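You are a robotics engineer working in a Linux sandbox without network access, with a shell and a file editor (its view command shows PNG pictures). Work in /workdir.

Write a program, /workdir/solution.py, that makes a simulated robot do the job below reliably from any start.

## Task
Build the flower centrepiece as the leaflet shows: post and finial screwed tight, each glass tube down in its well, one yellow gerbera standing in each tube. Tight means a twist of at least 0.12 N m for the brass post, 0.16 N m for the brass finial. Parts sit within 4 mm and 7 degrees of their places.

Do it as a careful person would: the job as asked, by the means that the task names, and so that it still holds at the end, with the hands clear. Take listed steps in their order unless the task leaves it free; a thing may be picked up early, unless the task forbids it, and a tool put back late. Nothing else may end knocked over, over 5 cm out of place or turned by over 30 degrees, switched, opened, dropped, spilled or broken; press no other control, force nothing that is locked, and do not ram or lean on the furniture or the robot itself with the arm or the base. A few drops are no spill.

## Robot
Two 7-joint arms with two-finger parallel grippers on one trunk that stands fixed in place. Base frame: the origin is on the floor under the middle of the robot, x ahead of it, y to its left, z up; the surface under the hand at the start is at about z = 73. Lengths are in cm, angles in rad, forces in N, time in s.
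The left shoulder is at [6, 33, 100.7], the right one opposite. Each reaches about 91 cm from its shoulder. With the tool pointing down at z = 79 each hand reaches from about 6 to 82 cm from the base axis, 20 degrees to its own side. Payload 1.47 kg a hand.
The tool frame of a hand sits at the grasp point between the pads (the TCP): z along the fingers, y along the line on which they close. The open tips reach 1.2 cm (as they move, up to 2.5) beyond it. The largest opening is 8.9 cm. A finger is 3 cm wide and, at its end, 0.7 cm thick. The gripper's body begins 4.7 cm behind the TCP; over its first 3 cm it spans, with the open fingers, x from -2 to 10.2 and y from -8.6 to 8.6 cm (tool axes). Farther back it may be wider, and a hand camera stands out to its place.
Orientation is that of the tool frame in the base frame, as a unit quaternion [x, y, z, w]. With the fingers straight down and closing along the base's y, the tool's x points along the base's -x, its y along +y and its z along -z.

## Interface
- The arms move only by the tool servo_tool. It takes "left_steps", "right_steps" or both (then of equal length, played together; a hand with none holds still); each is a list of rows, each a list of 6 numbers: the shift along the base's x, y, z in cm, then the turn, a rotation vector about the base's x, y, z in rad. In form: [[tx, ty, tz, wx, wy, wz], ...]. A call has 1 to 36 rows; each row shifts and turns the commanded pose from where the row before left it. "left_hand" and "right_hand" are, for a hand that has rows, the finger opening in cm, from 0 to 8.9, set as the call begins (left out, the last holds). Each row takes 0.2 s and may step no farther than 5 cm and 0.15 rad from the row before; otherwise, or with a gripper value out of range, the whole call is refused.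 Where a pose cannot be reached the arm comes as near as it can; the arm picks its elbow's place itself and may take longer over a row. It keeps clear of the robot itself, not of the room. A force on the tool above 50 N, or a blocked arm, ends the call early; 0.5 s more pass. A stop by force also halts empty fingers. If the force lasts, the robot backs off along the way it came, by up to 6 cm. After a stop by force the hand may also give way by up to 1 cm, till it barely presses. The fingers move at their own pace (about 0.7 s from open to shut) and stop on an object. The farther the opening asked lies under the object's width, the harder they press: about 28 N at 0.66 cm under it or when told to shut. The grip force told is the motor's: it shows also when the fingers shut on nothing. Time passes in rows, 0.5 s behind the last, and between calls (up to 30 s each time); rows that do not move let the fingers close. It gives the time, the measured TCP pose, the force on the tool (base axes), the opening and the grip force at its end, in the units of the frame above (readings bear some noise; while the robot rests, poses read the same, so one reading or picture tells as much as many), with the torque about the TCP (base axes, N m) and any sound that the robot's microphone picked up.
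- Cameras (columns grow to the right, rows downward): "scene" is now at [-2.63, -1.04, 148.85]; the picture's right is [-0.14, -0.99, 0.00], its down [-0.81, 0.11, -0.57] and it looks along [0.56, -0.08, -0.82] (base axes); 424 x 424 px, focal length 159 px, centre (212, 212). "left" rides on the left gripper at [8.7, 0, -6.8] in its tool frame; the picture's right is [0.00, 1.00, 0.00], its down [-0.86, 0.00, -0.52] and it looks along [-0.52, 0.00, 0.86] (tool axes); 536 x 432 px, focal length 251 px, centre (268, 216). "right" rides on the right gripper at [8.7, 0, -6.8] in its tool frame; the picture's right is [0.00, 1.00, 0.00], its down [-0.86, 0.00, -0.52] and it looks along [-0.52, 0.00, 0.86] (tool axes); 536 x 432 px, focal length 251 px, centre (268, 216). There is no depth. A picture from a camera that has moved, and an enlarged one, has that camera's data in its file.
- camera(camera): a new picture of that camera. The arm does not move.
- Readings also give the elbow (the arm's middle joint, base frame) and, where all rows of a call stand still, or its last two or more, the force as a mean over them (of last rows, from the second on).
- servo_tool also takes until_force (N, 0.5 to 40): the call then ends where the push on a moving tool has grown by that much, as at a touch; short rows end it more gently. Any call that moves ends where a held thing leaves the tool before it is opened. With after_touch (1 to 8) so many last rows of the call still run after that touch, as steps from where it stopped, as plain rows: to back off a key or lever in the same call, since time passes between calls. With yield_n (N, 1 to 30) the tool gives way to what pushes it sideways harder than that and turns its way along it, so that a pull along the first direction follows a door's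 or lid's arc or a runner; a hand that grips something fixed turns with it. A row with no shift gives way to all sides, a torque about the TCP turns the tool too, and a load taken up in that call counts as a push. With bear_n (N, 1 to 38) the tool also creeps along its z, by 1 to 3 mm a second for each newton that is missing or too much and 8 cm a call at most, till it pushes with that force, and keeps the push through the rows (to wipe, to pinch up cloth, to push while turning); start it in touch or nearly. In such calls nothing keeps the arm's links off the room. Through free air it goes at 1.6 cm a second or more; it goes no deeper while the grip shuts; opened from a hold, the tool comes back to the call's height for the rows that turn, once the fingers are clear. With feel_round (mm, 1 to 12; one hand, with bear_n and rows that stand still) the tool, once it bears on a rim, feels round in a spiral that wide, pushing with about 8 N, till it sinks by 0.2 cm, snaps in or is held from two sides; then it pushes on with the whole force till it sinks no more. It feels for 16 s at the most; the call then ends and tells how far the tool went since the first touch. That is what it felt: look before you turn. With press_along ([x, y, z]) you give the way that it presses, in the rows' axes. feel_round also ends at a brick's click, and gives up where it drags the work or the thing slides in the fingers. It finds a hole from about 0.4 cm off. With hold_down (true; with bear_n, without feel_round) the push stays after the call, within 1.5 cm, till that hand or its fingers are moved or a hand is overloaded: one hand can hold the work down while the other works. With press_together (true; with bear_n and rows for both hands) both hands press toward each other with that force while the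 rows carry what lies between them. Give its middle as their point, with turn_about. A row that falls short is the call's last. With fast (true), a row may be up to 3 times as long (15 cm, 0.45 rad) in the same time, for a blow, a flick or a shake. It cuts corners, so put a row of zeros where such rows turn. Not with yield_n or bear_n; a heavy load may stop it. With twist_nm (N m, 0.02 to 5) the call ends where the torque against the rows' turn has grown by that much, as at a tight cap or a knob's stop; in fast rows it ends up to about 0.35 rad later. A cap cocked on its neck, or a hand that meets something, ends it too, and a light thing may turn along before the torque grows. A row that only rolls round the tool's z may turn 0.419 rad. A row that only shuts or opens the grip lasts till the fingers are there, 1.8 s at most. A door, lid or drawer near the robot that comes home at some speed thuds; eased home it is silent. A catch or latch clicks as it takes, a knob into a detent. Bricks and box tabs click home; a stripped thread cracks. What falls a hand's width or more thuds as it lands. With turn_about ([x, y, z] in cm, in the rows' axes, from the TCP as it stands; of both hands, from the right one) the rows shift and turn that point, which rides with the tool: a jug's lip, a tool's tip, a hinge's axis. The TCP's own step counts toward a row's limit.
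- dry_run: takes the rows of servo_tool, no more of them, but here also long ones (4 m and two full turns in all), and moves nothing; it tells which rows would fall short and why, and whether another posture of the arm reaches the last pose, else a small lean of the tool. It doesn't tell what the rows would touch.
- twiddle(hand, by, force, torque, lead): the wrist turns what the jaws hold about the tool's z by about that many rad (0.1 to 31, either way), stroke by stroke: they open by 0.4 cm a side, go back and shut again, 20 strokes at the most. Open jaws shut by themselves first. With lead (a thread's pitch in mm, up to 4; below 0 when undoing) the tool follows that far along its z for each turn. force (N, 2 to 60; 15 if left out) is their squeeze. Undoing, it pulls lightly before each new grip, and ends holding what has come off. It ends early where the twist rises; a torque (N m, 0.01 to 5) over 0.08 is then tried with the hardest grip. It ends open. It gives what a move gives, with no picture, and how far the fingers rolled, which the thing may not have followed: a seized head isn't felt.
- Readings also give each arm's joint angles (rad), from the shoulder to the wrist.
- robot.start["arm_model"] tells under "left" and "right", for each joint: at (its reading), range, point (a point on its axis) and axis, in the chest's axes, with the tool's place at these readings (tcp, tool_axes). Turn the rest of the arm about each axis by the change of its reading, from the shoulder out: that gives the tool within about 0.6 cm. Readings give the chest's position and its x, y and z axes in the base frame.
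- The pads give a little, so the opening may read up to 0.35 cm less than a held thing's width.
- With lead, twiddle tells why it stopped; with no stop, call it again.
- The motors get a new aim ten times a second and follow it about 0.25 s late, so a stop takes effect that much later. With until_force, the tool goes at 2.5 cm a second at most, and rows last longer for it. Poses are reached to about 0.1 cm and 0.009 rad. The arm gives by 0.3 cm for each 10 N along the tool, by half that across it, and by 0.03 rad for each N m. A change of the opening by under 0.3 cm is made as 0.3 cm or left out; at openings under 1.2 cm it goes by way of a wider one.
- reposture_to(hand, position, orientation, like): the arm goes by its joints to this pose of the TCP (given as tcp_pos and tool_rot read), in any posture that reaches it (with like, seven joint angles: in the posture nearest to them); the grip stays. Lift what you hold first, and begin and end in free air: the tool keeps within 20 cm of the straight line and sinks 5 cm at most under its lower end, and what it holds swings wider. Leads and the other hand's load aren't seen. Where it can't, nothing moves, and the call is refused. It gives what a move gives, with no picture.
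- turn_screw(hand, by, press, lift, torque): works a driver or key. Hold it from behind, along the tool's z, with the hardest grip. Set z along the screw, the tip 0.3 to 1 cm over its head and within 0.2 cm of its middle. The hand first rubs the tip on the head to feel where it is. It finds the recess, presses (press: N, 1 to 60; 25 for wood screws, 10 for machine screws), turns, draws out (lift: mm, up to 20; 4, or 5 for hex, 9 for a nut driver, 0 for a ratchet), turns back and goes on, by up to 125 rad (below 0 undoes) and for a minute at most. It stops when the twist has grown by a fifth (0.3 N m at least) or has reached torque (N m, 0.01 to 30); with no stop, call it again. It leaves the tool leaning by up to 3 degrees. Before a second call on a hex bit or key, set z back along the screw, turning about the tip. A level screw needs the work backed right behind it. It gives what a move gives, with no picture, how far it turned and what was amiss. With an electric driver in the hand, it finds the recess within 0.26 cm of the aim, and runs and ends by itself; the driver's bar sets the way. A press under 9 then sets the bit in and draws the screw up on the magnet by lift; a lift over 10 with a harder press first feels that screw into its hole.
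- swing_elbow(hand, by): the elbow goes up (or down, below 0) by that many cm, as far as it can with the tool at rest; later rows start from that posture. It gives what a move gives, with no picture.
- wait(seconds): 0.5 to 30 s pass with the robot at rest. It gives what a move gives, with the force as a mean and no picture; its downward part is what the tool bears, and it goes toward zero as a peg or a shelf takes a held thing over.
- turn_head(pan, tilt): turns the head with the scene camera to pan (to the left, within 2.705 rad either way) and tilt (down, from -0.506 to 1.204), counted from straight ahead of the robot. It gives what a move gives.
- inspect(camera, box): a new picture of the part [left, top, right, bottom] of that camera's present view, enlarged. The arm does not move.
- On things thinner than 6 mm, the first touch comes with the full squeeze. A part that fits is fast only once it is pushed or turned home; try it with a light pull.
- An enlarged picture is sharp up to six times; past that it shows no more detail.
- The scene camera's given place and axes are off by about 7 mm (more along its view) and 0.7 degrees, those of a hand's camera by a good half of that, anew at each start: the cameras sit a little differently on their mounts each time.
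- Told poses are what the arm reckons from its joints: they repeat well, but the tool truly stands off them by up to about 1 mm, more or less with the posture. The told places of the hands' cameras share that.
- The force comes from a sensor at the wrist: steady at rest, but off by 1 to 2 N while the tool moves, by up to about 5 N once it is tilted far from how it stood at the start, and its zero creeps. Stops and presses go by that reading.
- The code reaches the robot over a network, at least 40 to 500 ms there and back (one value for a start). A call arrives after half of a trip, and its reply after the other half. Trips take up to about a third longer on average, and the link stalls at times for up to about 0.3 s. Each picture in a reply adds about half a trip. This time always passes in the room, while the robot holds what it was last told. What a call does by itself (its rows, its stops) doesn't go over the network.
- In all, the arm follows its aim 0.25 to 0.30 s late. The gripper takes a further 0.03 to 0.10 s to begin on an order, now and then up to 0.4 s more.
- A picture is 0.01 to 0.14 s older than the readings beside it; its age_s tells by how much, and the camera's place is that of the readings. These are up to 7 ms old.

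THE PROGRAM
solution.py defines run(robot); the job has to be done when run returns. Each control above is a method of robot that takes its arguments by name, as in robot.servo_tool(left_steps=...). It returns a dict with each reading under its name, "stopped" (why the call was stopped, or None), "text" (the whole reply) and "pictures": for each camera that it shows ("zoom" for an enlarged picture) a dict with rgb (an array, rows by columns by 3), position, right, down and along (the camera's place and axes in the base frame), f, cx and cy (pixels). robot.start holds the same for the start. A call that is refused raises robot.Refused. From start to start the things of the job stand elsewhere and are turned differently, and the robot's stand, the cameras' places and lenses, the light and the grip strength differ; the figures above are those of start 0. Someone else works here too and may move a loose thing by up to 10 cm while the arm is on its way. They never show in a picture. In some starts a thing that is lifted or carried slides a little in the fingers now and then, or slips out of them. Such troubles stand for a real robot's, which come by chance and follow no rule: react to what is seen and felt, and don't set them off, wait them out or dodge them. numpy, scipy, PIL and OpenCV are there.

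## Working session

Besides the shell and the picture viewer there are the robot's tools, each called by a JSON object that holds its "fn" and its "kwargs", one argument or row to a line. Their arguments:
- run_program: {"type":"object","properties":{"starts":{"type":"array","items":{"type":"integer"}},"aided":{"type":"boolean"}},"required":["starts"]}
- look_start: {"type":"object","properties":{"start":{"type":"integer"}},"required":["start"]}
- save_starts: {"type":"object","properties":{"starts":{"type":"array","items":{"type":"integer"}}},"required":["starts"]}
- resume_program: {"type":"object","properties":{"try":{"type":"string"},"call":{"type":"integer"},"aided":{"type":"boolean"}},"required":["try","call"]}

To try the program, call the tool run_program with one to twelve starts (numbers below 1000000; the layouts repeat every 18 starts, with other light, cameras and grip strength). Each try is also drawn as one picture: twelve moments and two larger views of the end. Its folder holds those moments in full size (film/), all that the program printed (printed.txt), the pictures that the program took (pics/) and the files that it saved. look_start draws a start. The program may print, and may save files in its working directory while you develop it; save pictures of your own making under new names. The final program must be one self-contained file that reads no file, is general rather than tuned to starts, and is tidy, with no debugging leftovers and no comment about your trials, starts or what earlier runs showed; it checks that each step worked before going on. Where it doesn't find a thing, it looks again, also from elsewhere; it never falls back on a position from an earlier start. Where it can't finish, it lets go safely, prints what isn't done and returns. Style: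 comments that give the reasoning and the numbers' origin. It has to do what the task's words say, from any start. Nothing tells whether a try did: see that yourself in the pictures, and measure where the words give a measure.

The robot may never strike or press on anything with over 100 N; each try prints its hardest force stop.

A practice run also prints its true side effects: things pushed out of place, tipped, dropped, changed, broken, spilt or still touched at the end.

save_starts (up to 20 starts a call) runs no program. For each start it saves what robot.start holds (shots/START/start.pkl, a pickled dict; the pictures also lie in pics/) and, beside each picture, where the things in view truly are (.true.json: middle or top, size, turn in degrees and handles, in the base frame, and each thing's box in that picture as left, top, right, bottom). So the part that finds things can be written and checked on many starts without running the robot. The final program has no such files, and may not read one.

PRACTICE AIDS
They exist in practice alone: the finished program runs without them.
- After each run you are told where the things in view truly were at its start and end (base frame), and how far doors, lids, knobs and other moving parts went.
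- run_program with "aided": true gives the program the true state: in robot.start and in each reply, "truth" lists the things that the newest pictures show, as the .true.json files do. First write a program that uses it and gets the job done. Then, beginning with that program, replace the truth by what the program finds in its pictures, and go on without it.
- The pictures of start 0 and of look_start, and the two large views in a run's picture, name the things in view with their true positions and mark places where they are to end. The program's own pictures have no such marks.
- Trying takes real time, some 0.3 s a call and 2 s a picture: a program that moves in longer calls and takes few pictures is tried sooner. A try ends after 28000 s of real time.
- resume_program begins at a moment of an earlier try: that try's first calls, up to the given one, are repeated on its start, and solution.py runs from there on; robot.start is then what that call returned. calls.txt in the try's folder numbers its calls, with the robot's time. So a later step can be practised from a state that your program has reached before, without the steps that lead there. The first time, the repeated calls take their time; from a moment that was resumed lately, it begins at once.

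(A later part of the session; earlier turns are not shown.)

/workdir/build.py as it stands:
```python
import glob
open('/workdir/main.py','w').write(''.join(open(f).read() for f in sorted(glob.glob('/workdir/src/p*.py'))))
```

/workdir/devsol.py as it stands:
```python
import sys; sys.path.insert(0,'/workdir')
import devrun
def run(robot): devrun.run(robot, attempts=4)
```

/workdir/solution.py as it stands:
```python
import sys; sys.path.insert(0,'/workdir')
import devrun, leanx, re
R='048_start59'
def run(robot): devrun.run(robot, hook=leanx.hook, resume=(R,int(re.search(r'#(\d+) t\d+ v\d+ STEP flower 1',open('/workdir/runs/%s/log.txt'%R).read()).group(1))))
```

```bash
cd /workdir; cat src/p8_job.py; cat devrun.py
```

```text
# Twists in N m, as the wrist feels them.  The post's thread stiffens to about 0.21 and then meets a stop.
# It must go right onto that stop, or the finial would turn it on, and the holder's rings with it.
# The finial gets nearly twice the task's least.
FIRST_TWIST, POST_TWIST, FINIAL_TWIST = 0.05, 0.27, 0.3
LEAST_TWIST = {"post": 0.12, "finial": 0.16}
TWIST_NOISE = 0.015
LIGHT_GRIP = 8.0  # N; enough to run a free part, too little to drag a tight one back as the fingers return
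MOST_LEAN = 6.0  # of a flower: the task's 7 degrees, less what its measure may be off
PITCH = 1.0  # mm; both threads
ATTEMPTS, MOST_SETBACKS = 5, 20  # in a row, and in all


class Job(Worker):
    """The leaflet's steps."""

    surveyed = checked = False

    def upright_places(self, load, base, axis=UP):
        return [(abs(yaw) / 200, tipped(load.standing(base, yaw), base, axis), None)
                for yaw in np.arange(-120.0, 121.0, 15.0)]

    def seat(self, places, mouth):
        """Lower the right hand's load into its place, which it begins to enter at the mouth's height."""
        arm = self.right
        self.travel(arm, places(arm.load), legs=2)
        self.see_foot(arm)
        pose = arm.nearest(places(arm.load))
        placed = arm.load.at(pose)
        arm.go(shifted(pose, (mouth + 1.2 - placed.base[2]) * placed.axis), step=2.0)
        arm.settle()
        # A light touch stops at a chamfer, a steady push takes it past, and feeling round finds a missed hole.
        push = {"bear_n": 7.0, "press_along": [0.0, 0.0, -1.0]}
        for aid in (None, push, dict(push, feel_round=3.0), push):
            if aid:
                arm.servo([STILL] * 5, **aid)
                arm.rebase()
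                note("feel", len(aid), (arm.tcp - pose[:3]).round(2), arm.force)
            if not aid or arm.tcp[2] - pose[2] > 0.25:
                touched = arm.move(shifted(arm.pose, (pose[2] - 0.6 - arm.pose[2]) * placed.axis), 0.4, until_force=4.0)
                arm.rest()
                note("seat", bool(touched), (arm.tcp - pose[:3]).round(2), arm.force)
            arm.check_load()
            if arm.tcp[2] - pose[2] < 0.25:
                break
        # A part that has slid in the fingers bears early.  It is safe to let go once it is well past the mouth.
        if not touched or not -0.3 < arm.tcp[2] - pose[2] < 0.7 * (mouth - placed.base[2]):
            raise Setback(f"the {placed.name} does not go into its place")
        self.let_go(arm)

    def put_on(self, kind, places, mouth):
        self.fetch(self.right, kind, places)
        self.seat(places, mouth)
        self.scene.stacked += 1
        if kind is Holder:
            self.scene.foot.twist = 0.0
        self.right.rise(6.0)

    def put_post(self):
        self.put_on(Post, lambda load: self.upright_places(load, self.scene.foot.seated(Post).base), FOOT_STUD_TOP)

    def put_holder(self):
        def places(load):
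            foot = self.scene.foot
            aligned = foot.angle - load.at(load.standing(foot.base, 0.0)).angle + 72.0 * np.arange(5)
            return [(abs(wrap(yaw)) / 200, load.standing(at_height(foot.base, POST_TOP), yaw), None) for yaw in aligned]

        self.put_on(Holder, places, STUD_TOP)
        self.align_holder()

    def put_finial(self):
        self.put_on(Finial, lambda load: self.upright_places(load, self.scene.foot.seated(Finial).base), STUD_TOP)

    def come_onto(self, part, tips):
        """Bring the open fingers down round a part of the stack, with their tips at this height."""
        arm, scene = self.right, self.scene
        opening = opening_for(part)

        def goals():
            point = at_height(scene.foot.base, tips + tip_length(2 * part.radius))
            return [(abs(yaw) / 100, pose_at(point, yaw), None) for yaw in (0.0, 30.0, -30.0, 60.0, -60.0)]

        self.travel(arm, goals(), opening, legs=2)
        self.see_foot(arm)
        goal = arm.nearest(goals())
        arm.go(shifted(goal, 5.5 * UP), opening=opening)
        arm.go(shifted(goal, 0.8 * UP), until_force=6.0)
        arm.settle()
        arm.go(goal, step=0.4, until_force=6.0)

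    def lift_off(self, part):
        self.right.grip(opening_for(part))
        self.right.rise(6.0)

    def twiddle(self, by, twist):
        """Turn what is between the right fingers by so many rad; returns whether the twist was reached first."""
        arm = self.right
        reply = arm.update(self.robot.twiddle(hand=arm.side, by=by, force=LIGHT_GRIP, torque=twist,
                                              lead=float(np.copysign(PITCH, by))))
        arm.rebase()
        note("twiddle", by, twist, reply["stopped"], reply.get("fingers rolled"), arm.pose.round(2))
        return "rose to the torque" in (reply["stopped"] or "")

    def run_down(self, part):
        """Run a part down its thread, some 25 to 40 rad, till it begins to bind."""
        if not any(self.twiddle(31.0, FIRST_TWIST) for _ in range(5)):
            self.lift_off(part)
            raise Setback(f"the {part.name} does not take on its thread")

    def wrench(self, part, twist):
        """Turn a part on with the hardest grip, in small steps; returns the twist that was felt twice at rest."""
        arm = self.right
        if not arm.chain.follow(arm.joints, between(arm.pose, turned_by(arm.pose, -95.0), 1.0)):
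            arm.go(turned_by(arm.pose, 100.0), opening=opening_for(part))
        arm.rest()
        zero, felt = arm.torque[2], []
        if abs(arm.grip(0.0) - 2 * part.radius) > 0.45:
            self.lift_off(part)
            raise Setback(f"the {part.name} is not between the fingers")
        # The thread binds within 45 degrees.  A weak grip slips before the full twist, and bites anew every 30.
        while len(felt) < 30 and sum(one > twist for one in felt) < 2:
            arm.go(turned_by(arm.pose, -3.0))
            arm.rest()
            felt.append(arm.torque[2] - zero)
        note("wrench", np.round(felt, 2), arm.force)
        self.lift_off(part)
        return sorted(felt)[-2]

    def tighten(self, part, tips, twist):
        """Wrench a part till its twist is known to be over the task's least."""
        for _ in range(3):
            self.come_onto(part, tips)
            self.run_down(part)
            if self.wrench(part, twist) > LEAST_TWIST[part.name] + TWIST_NOISE:
                return
        raise Setback(f"the {part.name} does not come tight")

    def tighten_post(self):
        self.tighten(Post, FOOT_TOP + 3.0, POST_TWIST)
        self.scene.fast = 1

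    def align_holder(self):
        """Turn the loose holder till its rings are over the wells."""
        arm = self.right
        for _ in range(3):
            if abs(self.look_at_holder()) < 1.0:
                return
            self.come_onto(Holder, POST_TOP + RING_HEIGHT + 0.2)
            arm.grip(0.0)
            arm.go(turned_by(arm.pose, -self.scene.foot.twist))
            self.scene.foot.twist = 0.0
            self.lift_off(Holder)

    def tighten_finial(self):
        # The rings are checked while the finial barely binds: undoing it once it is tight would undo the post.
        for _ in range(3):
            self.come_onto(Finial, HUB_TOP + 1.1)
            self.run_down(Finial)
            self.lift_off(Finial)
            if abs(self.look_at_holder()) < 1.6:
                break
            self.come_onto(Finial, HUB_TOP + 0.9)
            fast = self.twiddle(-1.5, 0.08)  # any more twist would be tried with the hardest grip
            self.lift_off(Finial)
            if fast:
                break
            self.align_holder()
        self.tighten(Finial, HUB_TOP + 0.8, FINIAL_TWIST)
        self.scene.fast = 3
        self.look_at_holder()

    def look_at_holder(self):
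        """Measure the foot and the holder on it from above; returns how far the rings are turned from the wells."""
        foot = self.scene.foot
        view = self.look(self.right, at_height(foot.base, POST_TOP), FOOT_R + 0.5)
        # The holder may have turned by more than a fit can follow: first find its dark spokes.
        brightness, hub = view.tones()[..., 2].copy(), at_height(foot.base, POST_TOP + RING_HEIGHT)
        foot.twist = min(np.arange(-36.0, 36.0, 4.0), key=lambda twist: np.nanmean(
            view.read(brightness, np.linspace(hub, five_places(hub, foot.angle + twist), 12)[4:8])))
        self.see_foot(self.right, view)
        return self.scene.foot.twist

    def put_tube(self):
        arm, scene = self.right, self.scene
        well = min(set(range(5)) - scene.tubes)

        def places(load):
            tube = scene.foot.tube(well)
            return self.upright_places(load, tube.base, tube.axis)

        self.fetch(arm, Tube, places)
        self.seat(places, POST_TOP + RING_HEIGHT)
        scene.tubes.add(well)
        arm.rise(6.0)
        self.see_tube(well, arm.photo(*scene.foot.tube(well).sight()))
        if well not in scene.tubes:
            raise Setback("the tube is not seen down in its well")

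    def letting_down(self, pose, well):
        """The two poses by which the hand lays an upright stem onto its tube's rim, away from the other flowers.

        A stem that topples freely strikes the rim, and its end kicks out till it leans by 9 degrees.
        So it is leant half the way in the grip, and the rest of the way against one loosened finger.
        """
        tube, side = self.scene.foot.tube(well), tool_axes(*pose[3:])[:, 1]
        outward = unit(at_height(tube.base - self.scene.foot.base, 0.0))
        side = side * np.copysign(1.0, side @ outward)
        leant = tipped(pose, tube.at(TUBE_FLOOR), unit(tube.axis + np.radians(2.6) * unit(side + 0.7 * outward)))
        return leant, shifted(leant, 0.4 * side)

    def flower_places(self, load, wells):
        """Poses with the stem upright and as deep in a tube as the fingers allow."""
        goals, obstacles = [], self.scene.obstacles(without=self.scene.loose)
        for rank, well in enumerate(wells):
            floor = self.scene.foot.tube(well).at(TUBE_FLOOR)
            for way in np.arange(-95.0, 16.0, 5.0):  # of the fingers; these keep the hand side on to the right camera
                pose = load.standing(floor, way + load.grip.turn)
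                pose = shifted(pose, max(TUBE_TOP + 0.42 - hand_corners(pose, 0.0)[:16, 2].min(), 0.0) * UP)
                last = self.letting_down(pose, well)[1]
                if all(hand_room(shifted(last, -back * fingers(last)), load.grip.opening, obstacles) > 0.2
                       for back in (0.0, BACK_OFF / 2, BACK_OFF)):
                    goals.append((3.0 * rank + abs(way + 40) / 80, pose, well))
        return goals

    def see_stem(self):
        """Measure how the flower sits in the left hand, from the side."""
        load, pose = self.left.load, self.left.measured()
        axes = tool_axes(*pose[3:])

        def held(change):
            axis = Rotation.from_rotvec([0.0, change[2], 0.0]).apply(load.axis)
            return load.base + load.grip.height * (load.axis - axis) + [change[0], 0.0, change[1]], axis

        def shape(change):
            base, axis = held(change)
            return Flower(pose[:3] + axes @ base, axes @ axis).shape(load.grip.height - 3.0)

        view = self.right.photo(load.at(pose).at(5.0), 8.0)
        change, shares = fit([view], shape, np.zeros(3), [1.0, 0.6, 0.15], (2.0, 1.0, 0.5, 0.25, 0.15))
        note("stem", change.round(3), shares.round(2))
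        if shares.mean() < 0.45:
            raise Setback("the stem is not to be seen under the left hand")
        load.base, load.axis = held(change)

    def plant(self, well, pose):
        """Lower the stem to its tube's floor, lay it onto the rim and draw the hand back."""
        arm = self.left
        arm.settle()
        arm.move(pose, step=0.5, until_force=4.0)
        note("plant", (arm.tcp - pose[:3]).round(2), pose.round(1), arm.force)
        arm.check_load()
        if arm.tcp[2] - pose[2] > 2.5:
            raise Setback("the stem does not go into its tube")
        leant, aside = self.letting_down(arm.pose, well)
        arm.move(arm.unwrapped(leant), step=0.2, until_force=3.0)
        opening, arm.load = arm.load.grip.opening, None
        arm.grip(1.25)  # the least opening that the fingers go to directly
        arm.move(shifted(arm.pose, (aside - leant)[:3]), step=0.1)
        arm.grip(opening)
        self.scene.flowers[well] = self.scene.foot.flower(well)
        arm.go(shifted(arm.pose, -BACK_OFF * fingers(arm.pose)), step=1.0)

    def take_again(self, well, grip):
        """Take a planted stem anew and lift it upright; returns the pose to plant it at, or None if there is no room."""
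        arm, scene, opening = self.left, self.scene, 3.6  # wide enough for a stem anywhere on the rim
        obstacles, flower = self.obstacles(arm), scene.flowers.pop(well)
        for turn, tip, height in itertools.product((0.0, -15.0, 15.0), (0.0, -6.0, 6.0), (11.9, 11.6)):
            # The fingers close on the tube's middle and sweep the stem upright between them.
            axes = tool_axes(arm.pose[3] + turn, arm.pose[4] + tip)
            aside = (flower.at(height) - scene.foot.tube(well).at(height)) @ axes[:, 1]
            goal = arm.unwrapped(pose_of(flower.at(height) - axes @ [0.0, aside, grip.depth], axes))
            load, back = Load(flower, goal, grip), shifted(goal, -BACK_OFF * fingers(goal))
            path = between(arm.pose, back, 1.0) + between(back, goal, 1.0)
            places = all(hand_room(pose, opening, obstacles) > 0.15 for pose in path) and self.flower_places(load, [well])
            if places:
                pose = min((arm.unwrapped(pose) for _, pose, _ in places), key=lambda pose: abs(pose[3] - goal[3]))
                track = arm.chain.follow(arm.joints, path + between(goal, pose, 1.0))
                if track and scene.can_part(arm, pose, track[-1], obstacles):
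                    note("again", turn, tip, height, goal.round(1), pose.round(1))
                    arm.go(back, opening=opening)
                    arm.go(goal, step=1.0, until_force=4.0)
                    arm.grip(0.0)
                    arm.load = load
                    arm.go(shifted(pose, 0.4 * UP), step=0.3, until_force=8.0)
                    return pose
        scene.flowers[well] = flower
        return None

    def put_flower(self):
        arm, scene = self.left, self.scene
        self.watch()
        self.see_foot(self.right)
        # The farthest tube comes first, so that the hand never reaches past a standing flower.
        wells = sorted(scene.tubes - set(scene.flowers), key=lambda well: -apart(scene.foot.tube(well).base, arm.shoulder))
        self.fetch(arm, Flower, lambda load: self.flower_places(load, wells[:1]))
        _, well = self.travel(arm, self.flower_places(arm.load, wells), legs=2)
        arm.settle()
        self.see_stem()
        grip, pose = arm.load.grip, arm.nearest(self.flower_places(arm.load, [well]))
        arm.go(shifted(pose, (arm.pose[2] - pose[2]) * UP))
        arm.go(shifted(pose, (TUBE_TOP + 1.5 - arm.load.at(pose).base[2]) * UP), step=2.0)
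        self.plant(well, pose)
        tube = scene.foot.tube(well)
        for _ in range(3):  # now and then the stem's end skids all the same
            flower = leaning_flower(tube, [one.photo(tube.at(TUBE_LENGTH + 2.0), 7.0) for one in (arm, self.right)])
            if flower:
                scene.flowers[well] = flower
            pose = self.take_again(well, grip) if flower and flower.lean > MOST_LEAN else None
            if pose is None:
                break
            self.plant(well, pose)
        self.home(arm)
        if not has_flower(tube, [self.right.photo(scene.flowers[well].at(HEAD_AT), 6.0)]):
            raise Setback("the flower is not seen standing in its tube")

    def last_look(self):
        foot = self.scene.foot
        self.home(self.left)
        view = self.look(self.right, at_height(foot.base, WELL_BOTTOM + HEAD_AT), 11.0)
        if not all(has_flower(foot.tube(well), [view]) for well in range(5)):
            raise Setback("a tube has no flower standing in it")
        self.checked = True

    def clear_hands(self):
        """Put back what the hands hold and move them out of the way."""
        for arm in (self.left, self.right):
            arm.rest()
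            arm.rebase()
            if arm.load and arm.holds():
                try:
                    self.set_down(arm, [(0.0, arm.load.taken_at, None)])
                except Setback:  # it slipped on the way, or its old place is out of reach
                    if arm.holds():
                        self.set_down(arm, self.resting_places(arm, arm.load))
            arm.load = None
            self.home(arm)

    def to_do(self):
        """The names and the methods of the steps that are left, in the leaflet's order."""
        scene = self.scene
        steps = [(scene.stacked < 1, "post on the foot", self.put_post),
                 (scene.fast < 1, "post tight", self.tighten_post),
                 (scene.stacked < 2, "holder on the post", self.put_holder),
                 (scene.stacked < 3, "finial on the post", self.put_finial),
                 (scene.fast < 3, "finial tight", self.tighten_finial)]
        steps += [(len(scene.tubes) < count, f"tube {count}", self.put_tube) for count in range(1, 6)]
        steps += [(len(scene.flowers) < count, f"flower {count}", self.put_flower) for count in range(1, 6)]
        steps += [(not self.checked, "last look", self.last_look)]
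        return [(name, step) for left, name, step in steps if left]

    def build(self):
        in_a_row = setbacks = 0
        while self.to_do() and in_a_row < ATTEMPTS and setbacks < MOST_SETBACKS:
            try:
                if not self.surveyed:
                    self.clear_hands()
                    self.survey()
                    self.surveyed = True
                note("STEP", self.to_do()[0][0])
                _, step = self.to_do()[0]
                step()
                in_a_row = 0
            except (Setback, self.robot.Refused) as setback:
                print(f"Setback: {setback}.")
                in_a_row, setbacks, self.surveyed = in_a_row + 1, setbacks + 1, False
        for _ in range(2):
            with contextlib.suppress(Setback, self.robot.Refused):
                self.clear_hands()
        left = [name for name, _ in self.to_do()]
        print(f"Not done: {', '.join(left)}." if left else "The centrepiece is built.")


def note(*words):
    pass


def run(robot):
    Job(robot).build()
"""Development wrapper: logs notes, views and (when aided) the truth."""
import sys,pickle,traceback,time; sys.path.insert(0,'/workdir')
import main, numpy as np
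np.set_printoptions(precision=2,suppress=True,linewidth=200)
class Spy:
    def __init__(s,r): s.r=r; s.start=r.start; s.Refused=r.Refused; s.n=0; s.truth=r.start.get('truth',[]); s.t=0
    def __getattr__(s,k):
        f=getattr(s.r,k)
        def g(**kw):
            s.n+=1; rep=f(**kw); s.t=rep.get('time',s.t); s.last=rep
            if rep.get('truth'): s.truth=rep['truth']
            txt=rep.get('text','')
            extra=[l for l in txt.split('\n') if l and not l.startswith(('time','left_','right_','chest','head pan','truth','It is shown')) and not (l.startswith('stops so far') and not rep.get('stopped')) and 'joints allow' not in l and 'changed by as much' not in l]
            if k not in('camera','inspect') and extra and 'every row is in reach' not in txt: print('   #%d %s: %s'%(s.n,k,' | '.join(extra)[:400]),file=LOG,flush=True)
            return rep
        return g
def run(robot,hook=None,resume=None,attempts=None):
    global LOG
    LOG=open('log.txt','w'); spy=Spy(robot); views=[]
    KEY={'tube':'glass','flower':'gerbera'}
    def tr(name,p):
        c=[t for t in spy.truth if KEY.get(name,name) in t['name'] and 'stand' not in t['name'] and 'rest' not in t['name']]
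        if not c: return ''
        t=min(c,key=lambda t:np.linalg.norm(np.array(t['centre'])-p)); return 'TRUE %s yaw %s tilt %s z %s'%(t['centre'],t['yaw'],t['tilt'],t['foot_top_z'])
    def note(*w):
        x=''
        if w[0]=='see': x=tr(w[1],w[2]+w[3]*{'flower':8.2,'tube':5,'post':4}.get(w[1],0))
        if w[0] in('examine','ends') and w[1] is not None: x=tr({'examine':'finial','ends':'tube'}[w[0]],w[1])
        if w[0]=='head' and job.scene.foot and spy.truth and not job.left.load and job.surveyed:
            x=' '.join('(%.1f,%.1f t%d)'%(*(np.array(t['centre'][:2])-job.scene.foot.base[:2]),t['tilt']) for t in spy.truth if 'gerbera' in t['name'] and t['tilt']<45)
        if w[0]=='lean': x=tr('flower',w[3])
        if w[0]=='foot': x=tr('foot',w[1])
        if w[0] in('seat','plant','set down','feel','stem') :
            a=job.left if w[0] in('plant','stem') else job.right
            if a.load:
                th=a.load.at(a.measured()); x='est %s '%th.middle+tr(th.name,th.middle)
        if w[0]=='STEP':
            snaps[spy.n]=pickle.dumps(dict(start=spy.start,job={k:v for k,v in job.__dict__.items() if k not in('robot','left','right') and not callable(v)},arms={a.side:{k:v for k,v in a.__dict__.items() if k!='robot'} for a in(job.left,job.right)}))
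            pickle.dump(snaps,open('snaps.pkl','wb'))
        print('#%d t%.0f v%d'%(spy.n,spy.t,len(views)),*w,x,file=LOG,flush=True)
    main.note=note
    def pr(*w): print(*w); note('PRINT',*w)
    main.print=pr
    init=main.View.__init__
    def vinit(v,pic,arm):
        init(v,pic,arm); views.append(dict(call=spy.n,side=arm.side,gap=v.gap,told_place=v.told_place,told_axes=v.told_axes,focal=v.focal,centre=v.centre,pose=arm.pose.copy()))
    main.View.__init__=vinit
    snaps={}
    if resume:
        import glob; S=pickle.loads(pickle.load(open(sorted(glob.glob('/workdir/runs/%s*/snaps.pkl'%resume[0]))[-1],'rb'))[resume[1]]); spy.start=S['start']; spy.n=resume[1]
    job=main.Job(spy)
    if resume:
        job.__dict__.update(S['job'])
        for a in(job.left,job.right): a.__dict__.update(S['arms'][a.side])
        if isinstance(job.scene.flowers,set): job.scene.flowers={w:job.scene.foot.flower(w) for w in job.scene.flowers}
    if attempts: main.ATTEMPTS=attempts
    if hook: hook(job,spy,note)
    try: job.build()
    except Exception: traceback.print_exc(); traceback.print_exc(file=LOG)
    finally:
        if spy.truth:
            try: report(robot,job)
            except Exception: traceback.print_exc(file=LOG)
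        pickle.dump(dict(views=views,cal={a.side:(a.mount,a.white) for a in(job.left,job.right)},scene=job.scene,table=job.table),open('views.pkl','wb'))
        print('calls',spy.n,'pictures',len(views),'time %.0f'%spy.t,'cpu %.0f'%time.process_time())

def report(robot,job):
    T=robot.camera(camera='right')['truth']+robot.camera(camera='scene')['truth']
    seen=[]
    for t in T:
        if any(k in t['name'] for k in('foot','holder','glass','gerbera','post','finial')) and not any(t['centre']==u['centre'] and t['name']==u['name'] for u in seen): seen.append(t)
    if not seen: return
    F=[t for t in seen if 'foot' in t['name']][0]; c=np.array(F['centre'][:2])
    print('END',' '.join('%s r%.1f z%.1f y%d t%d;'%(t['name'].split()[-1][:3],np.linalg.norm(np.array(t['centre'][:2])-c),t['centre'][2],(t['yaw']-F['yaw']+36)%72-36 if 'holder' in t['name'] else (t['yaw']-F['yaw']+180)%360-180,t['tilt']) for t in sorted(seen,key=lambda t:t['name'])),file=LOG,flush=True)
```

```bash
cd /workdir; python3 build.py; cp devsol.py solution.py
```

```text
(no output)
```

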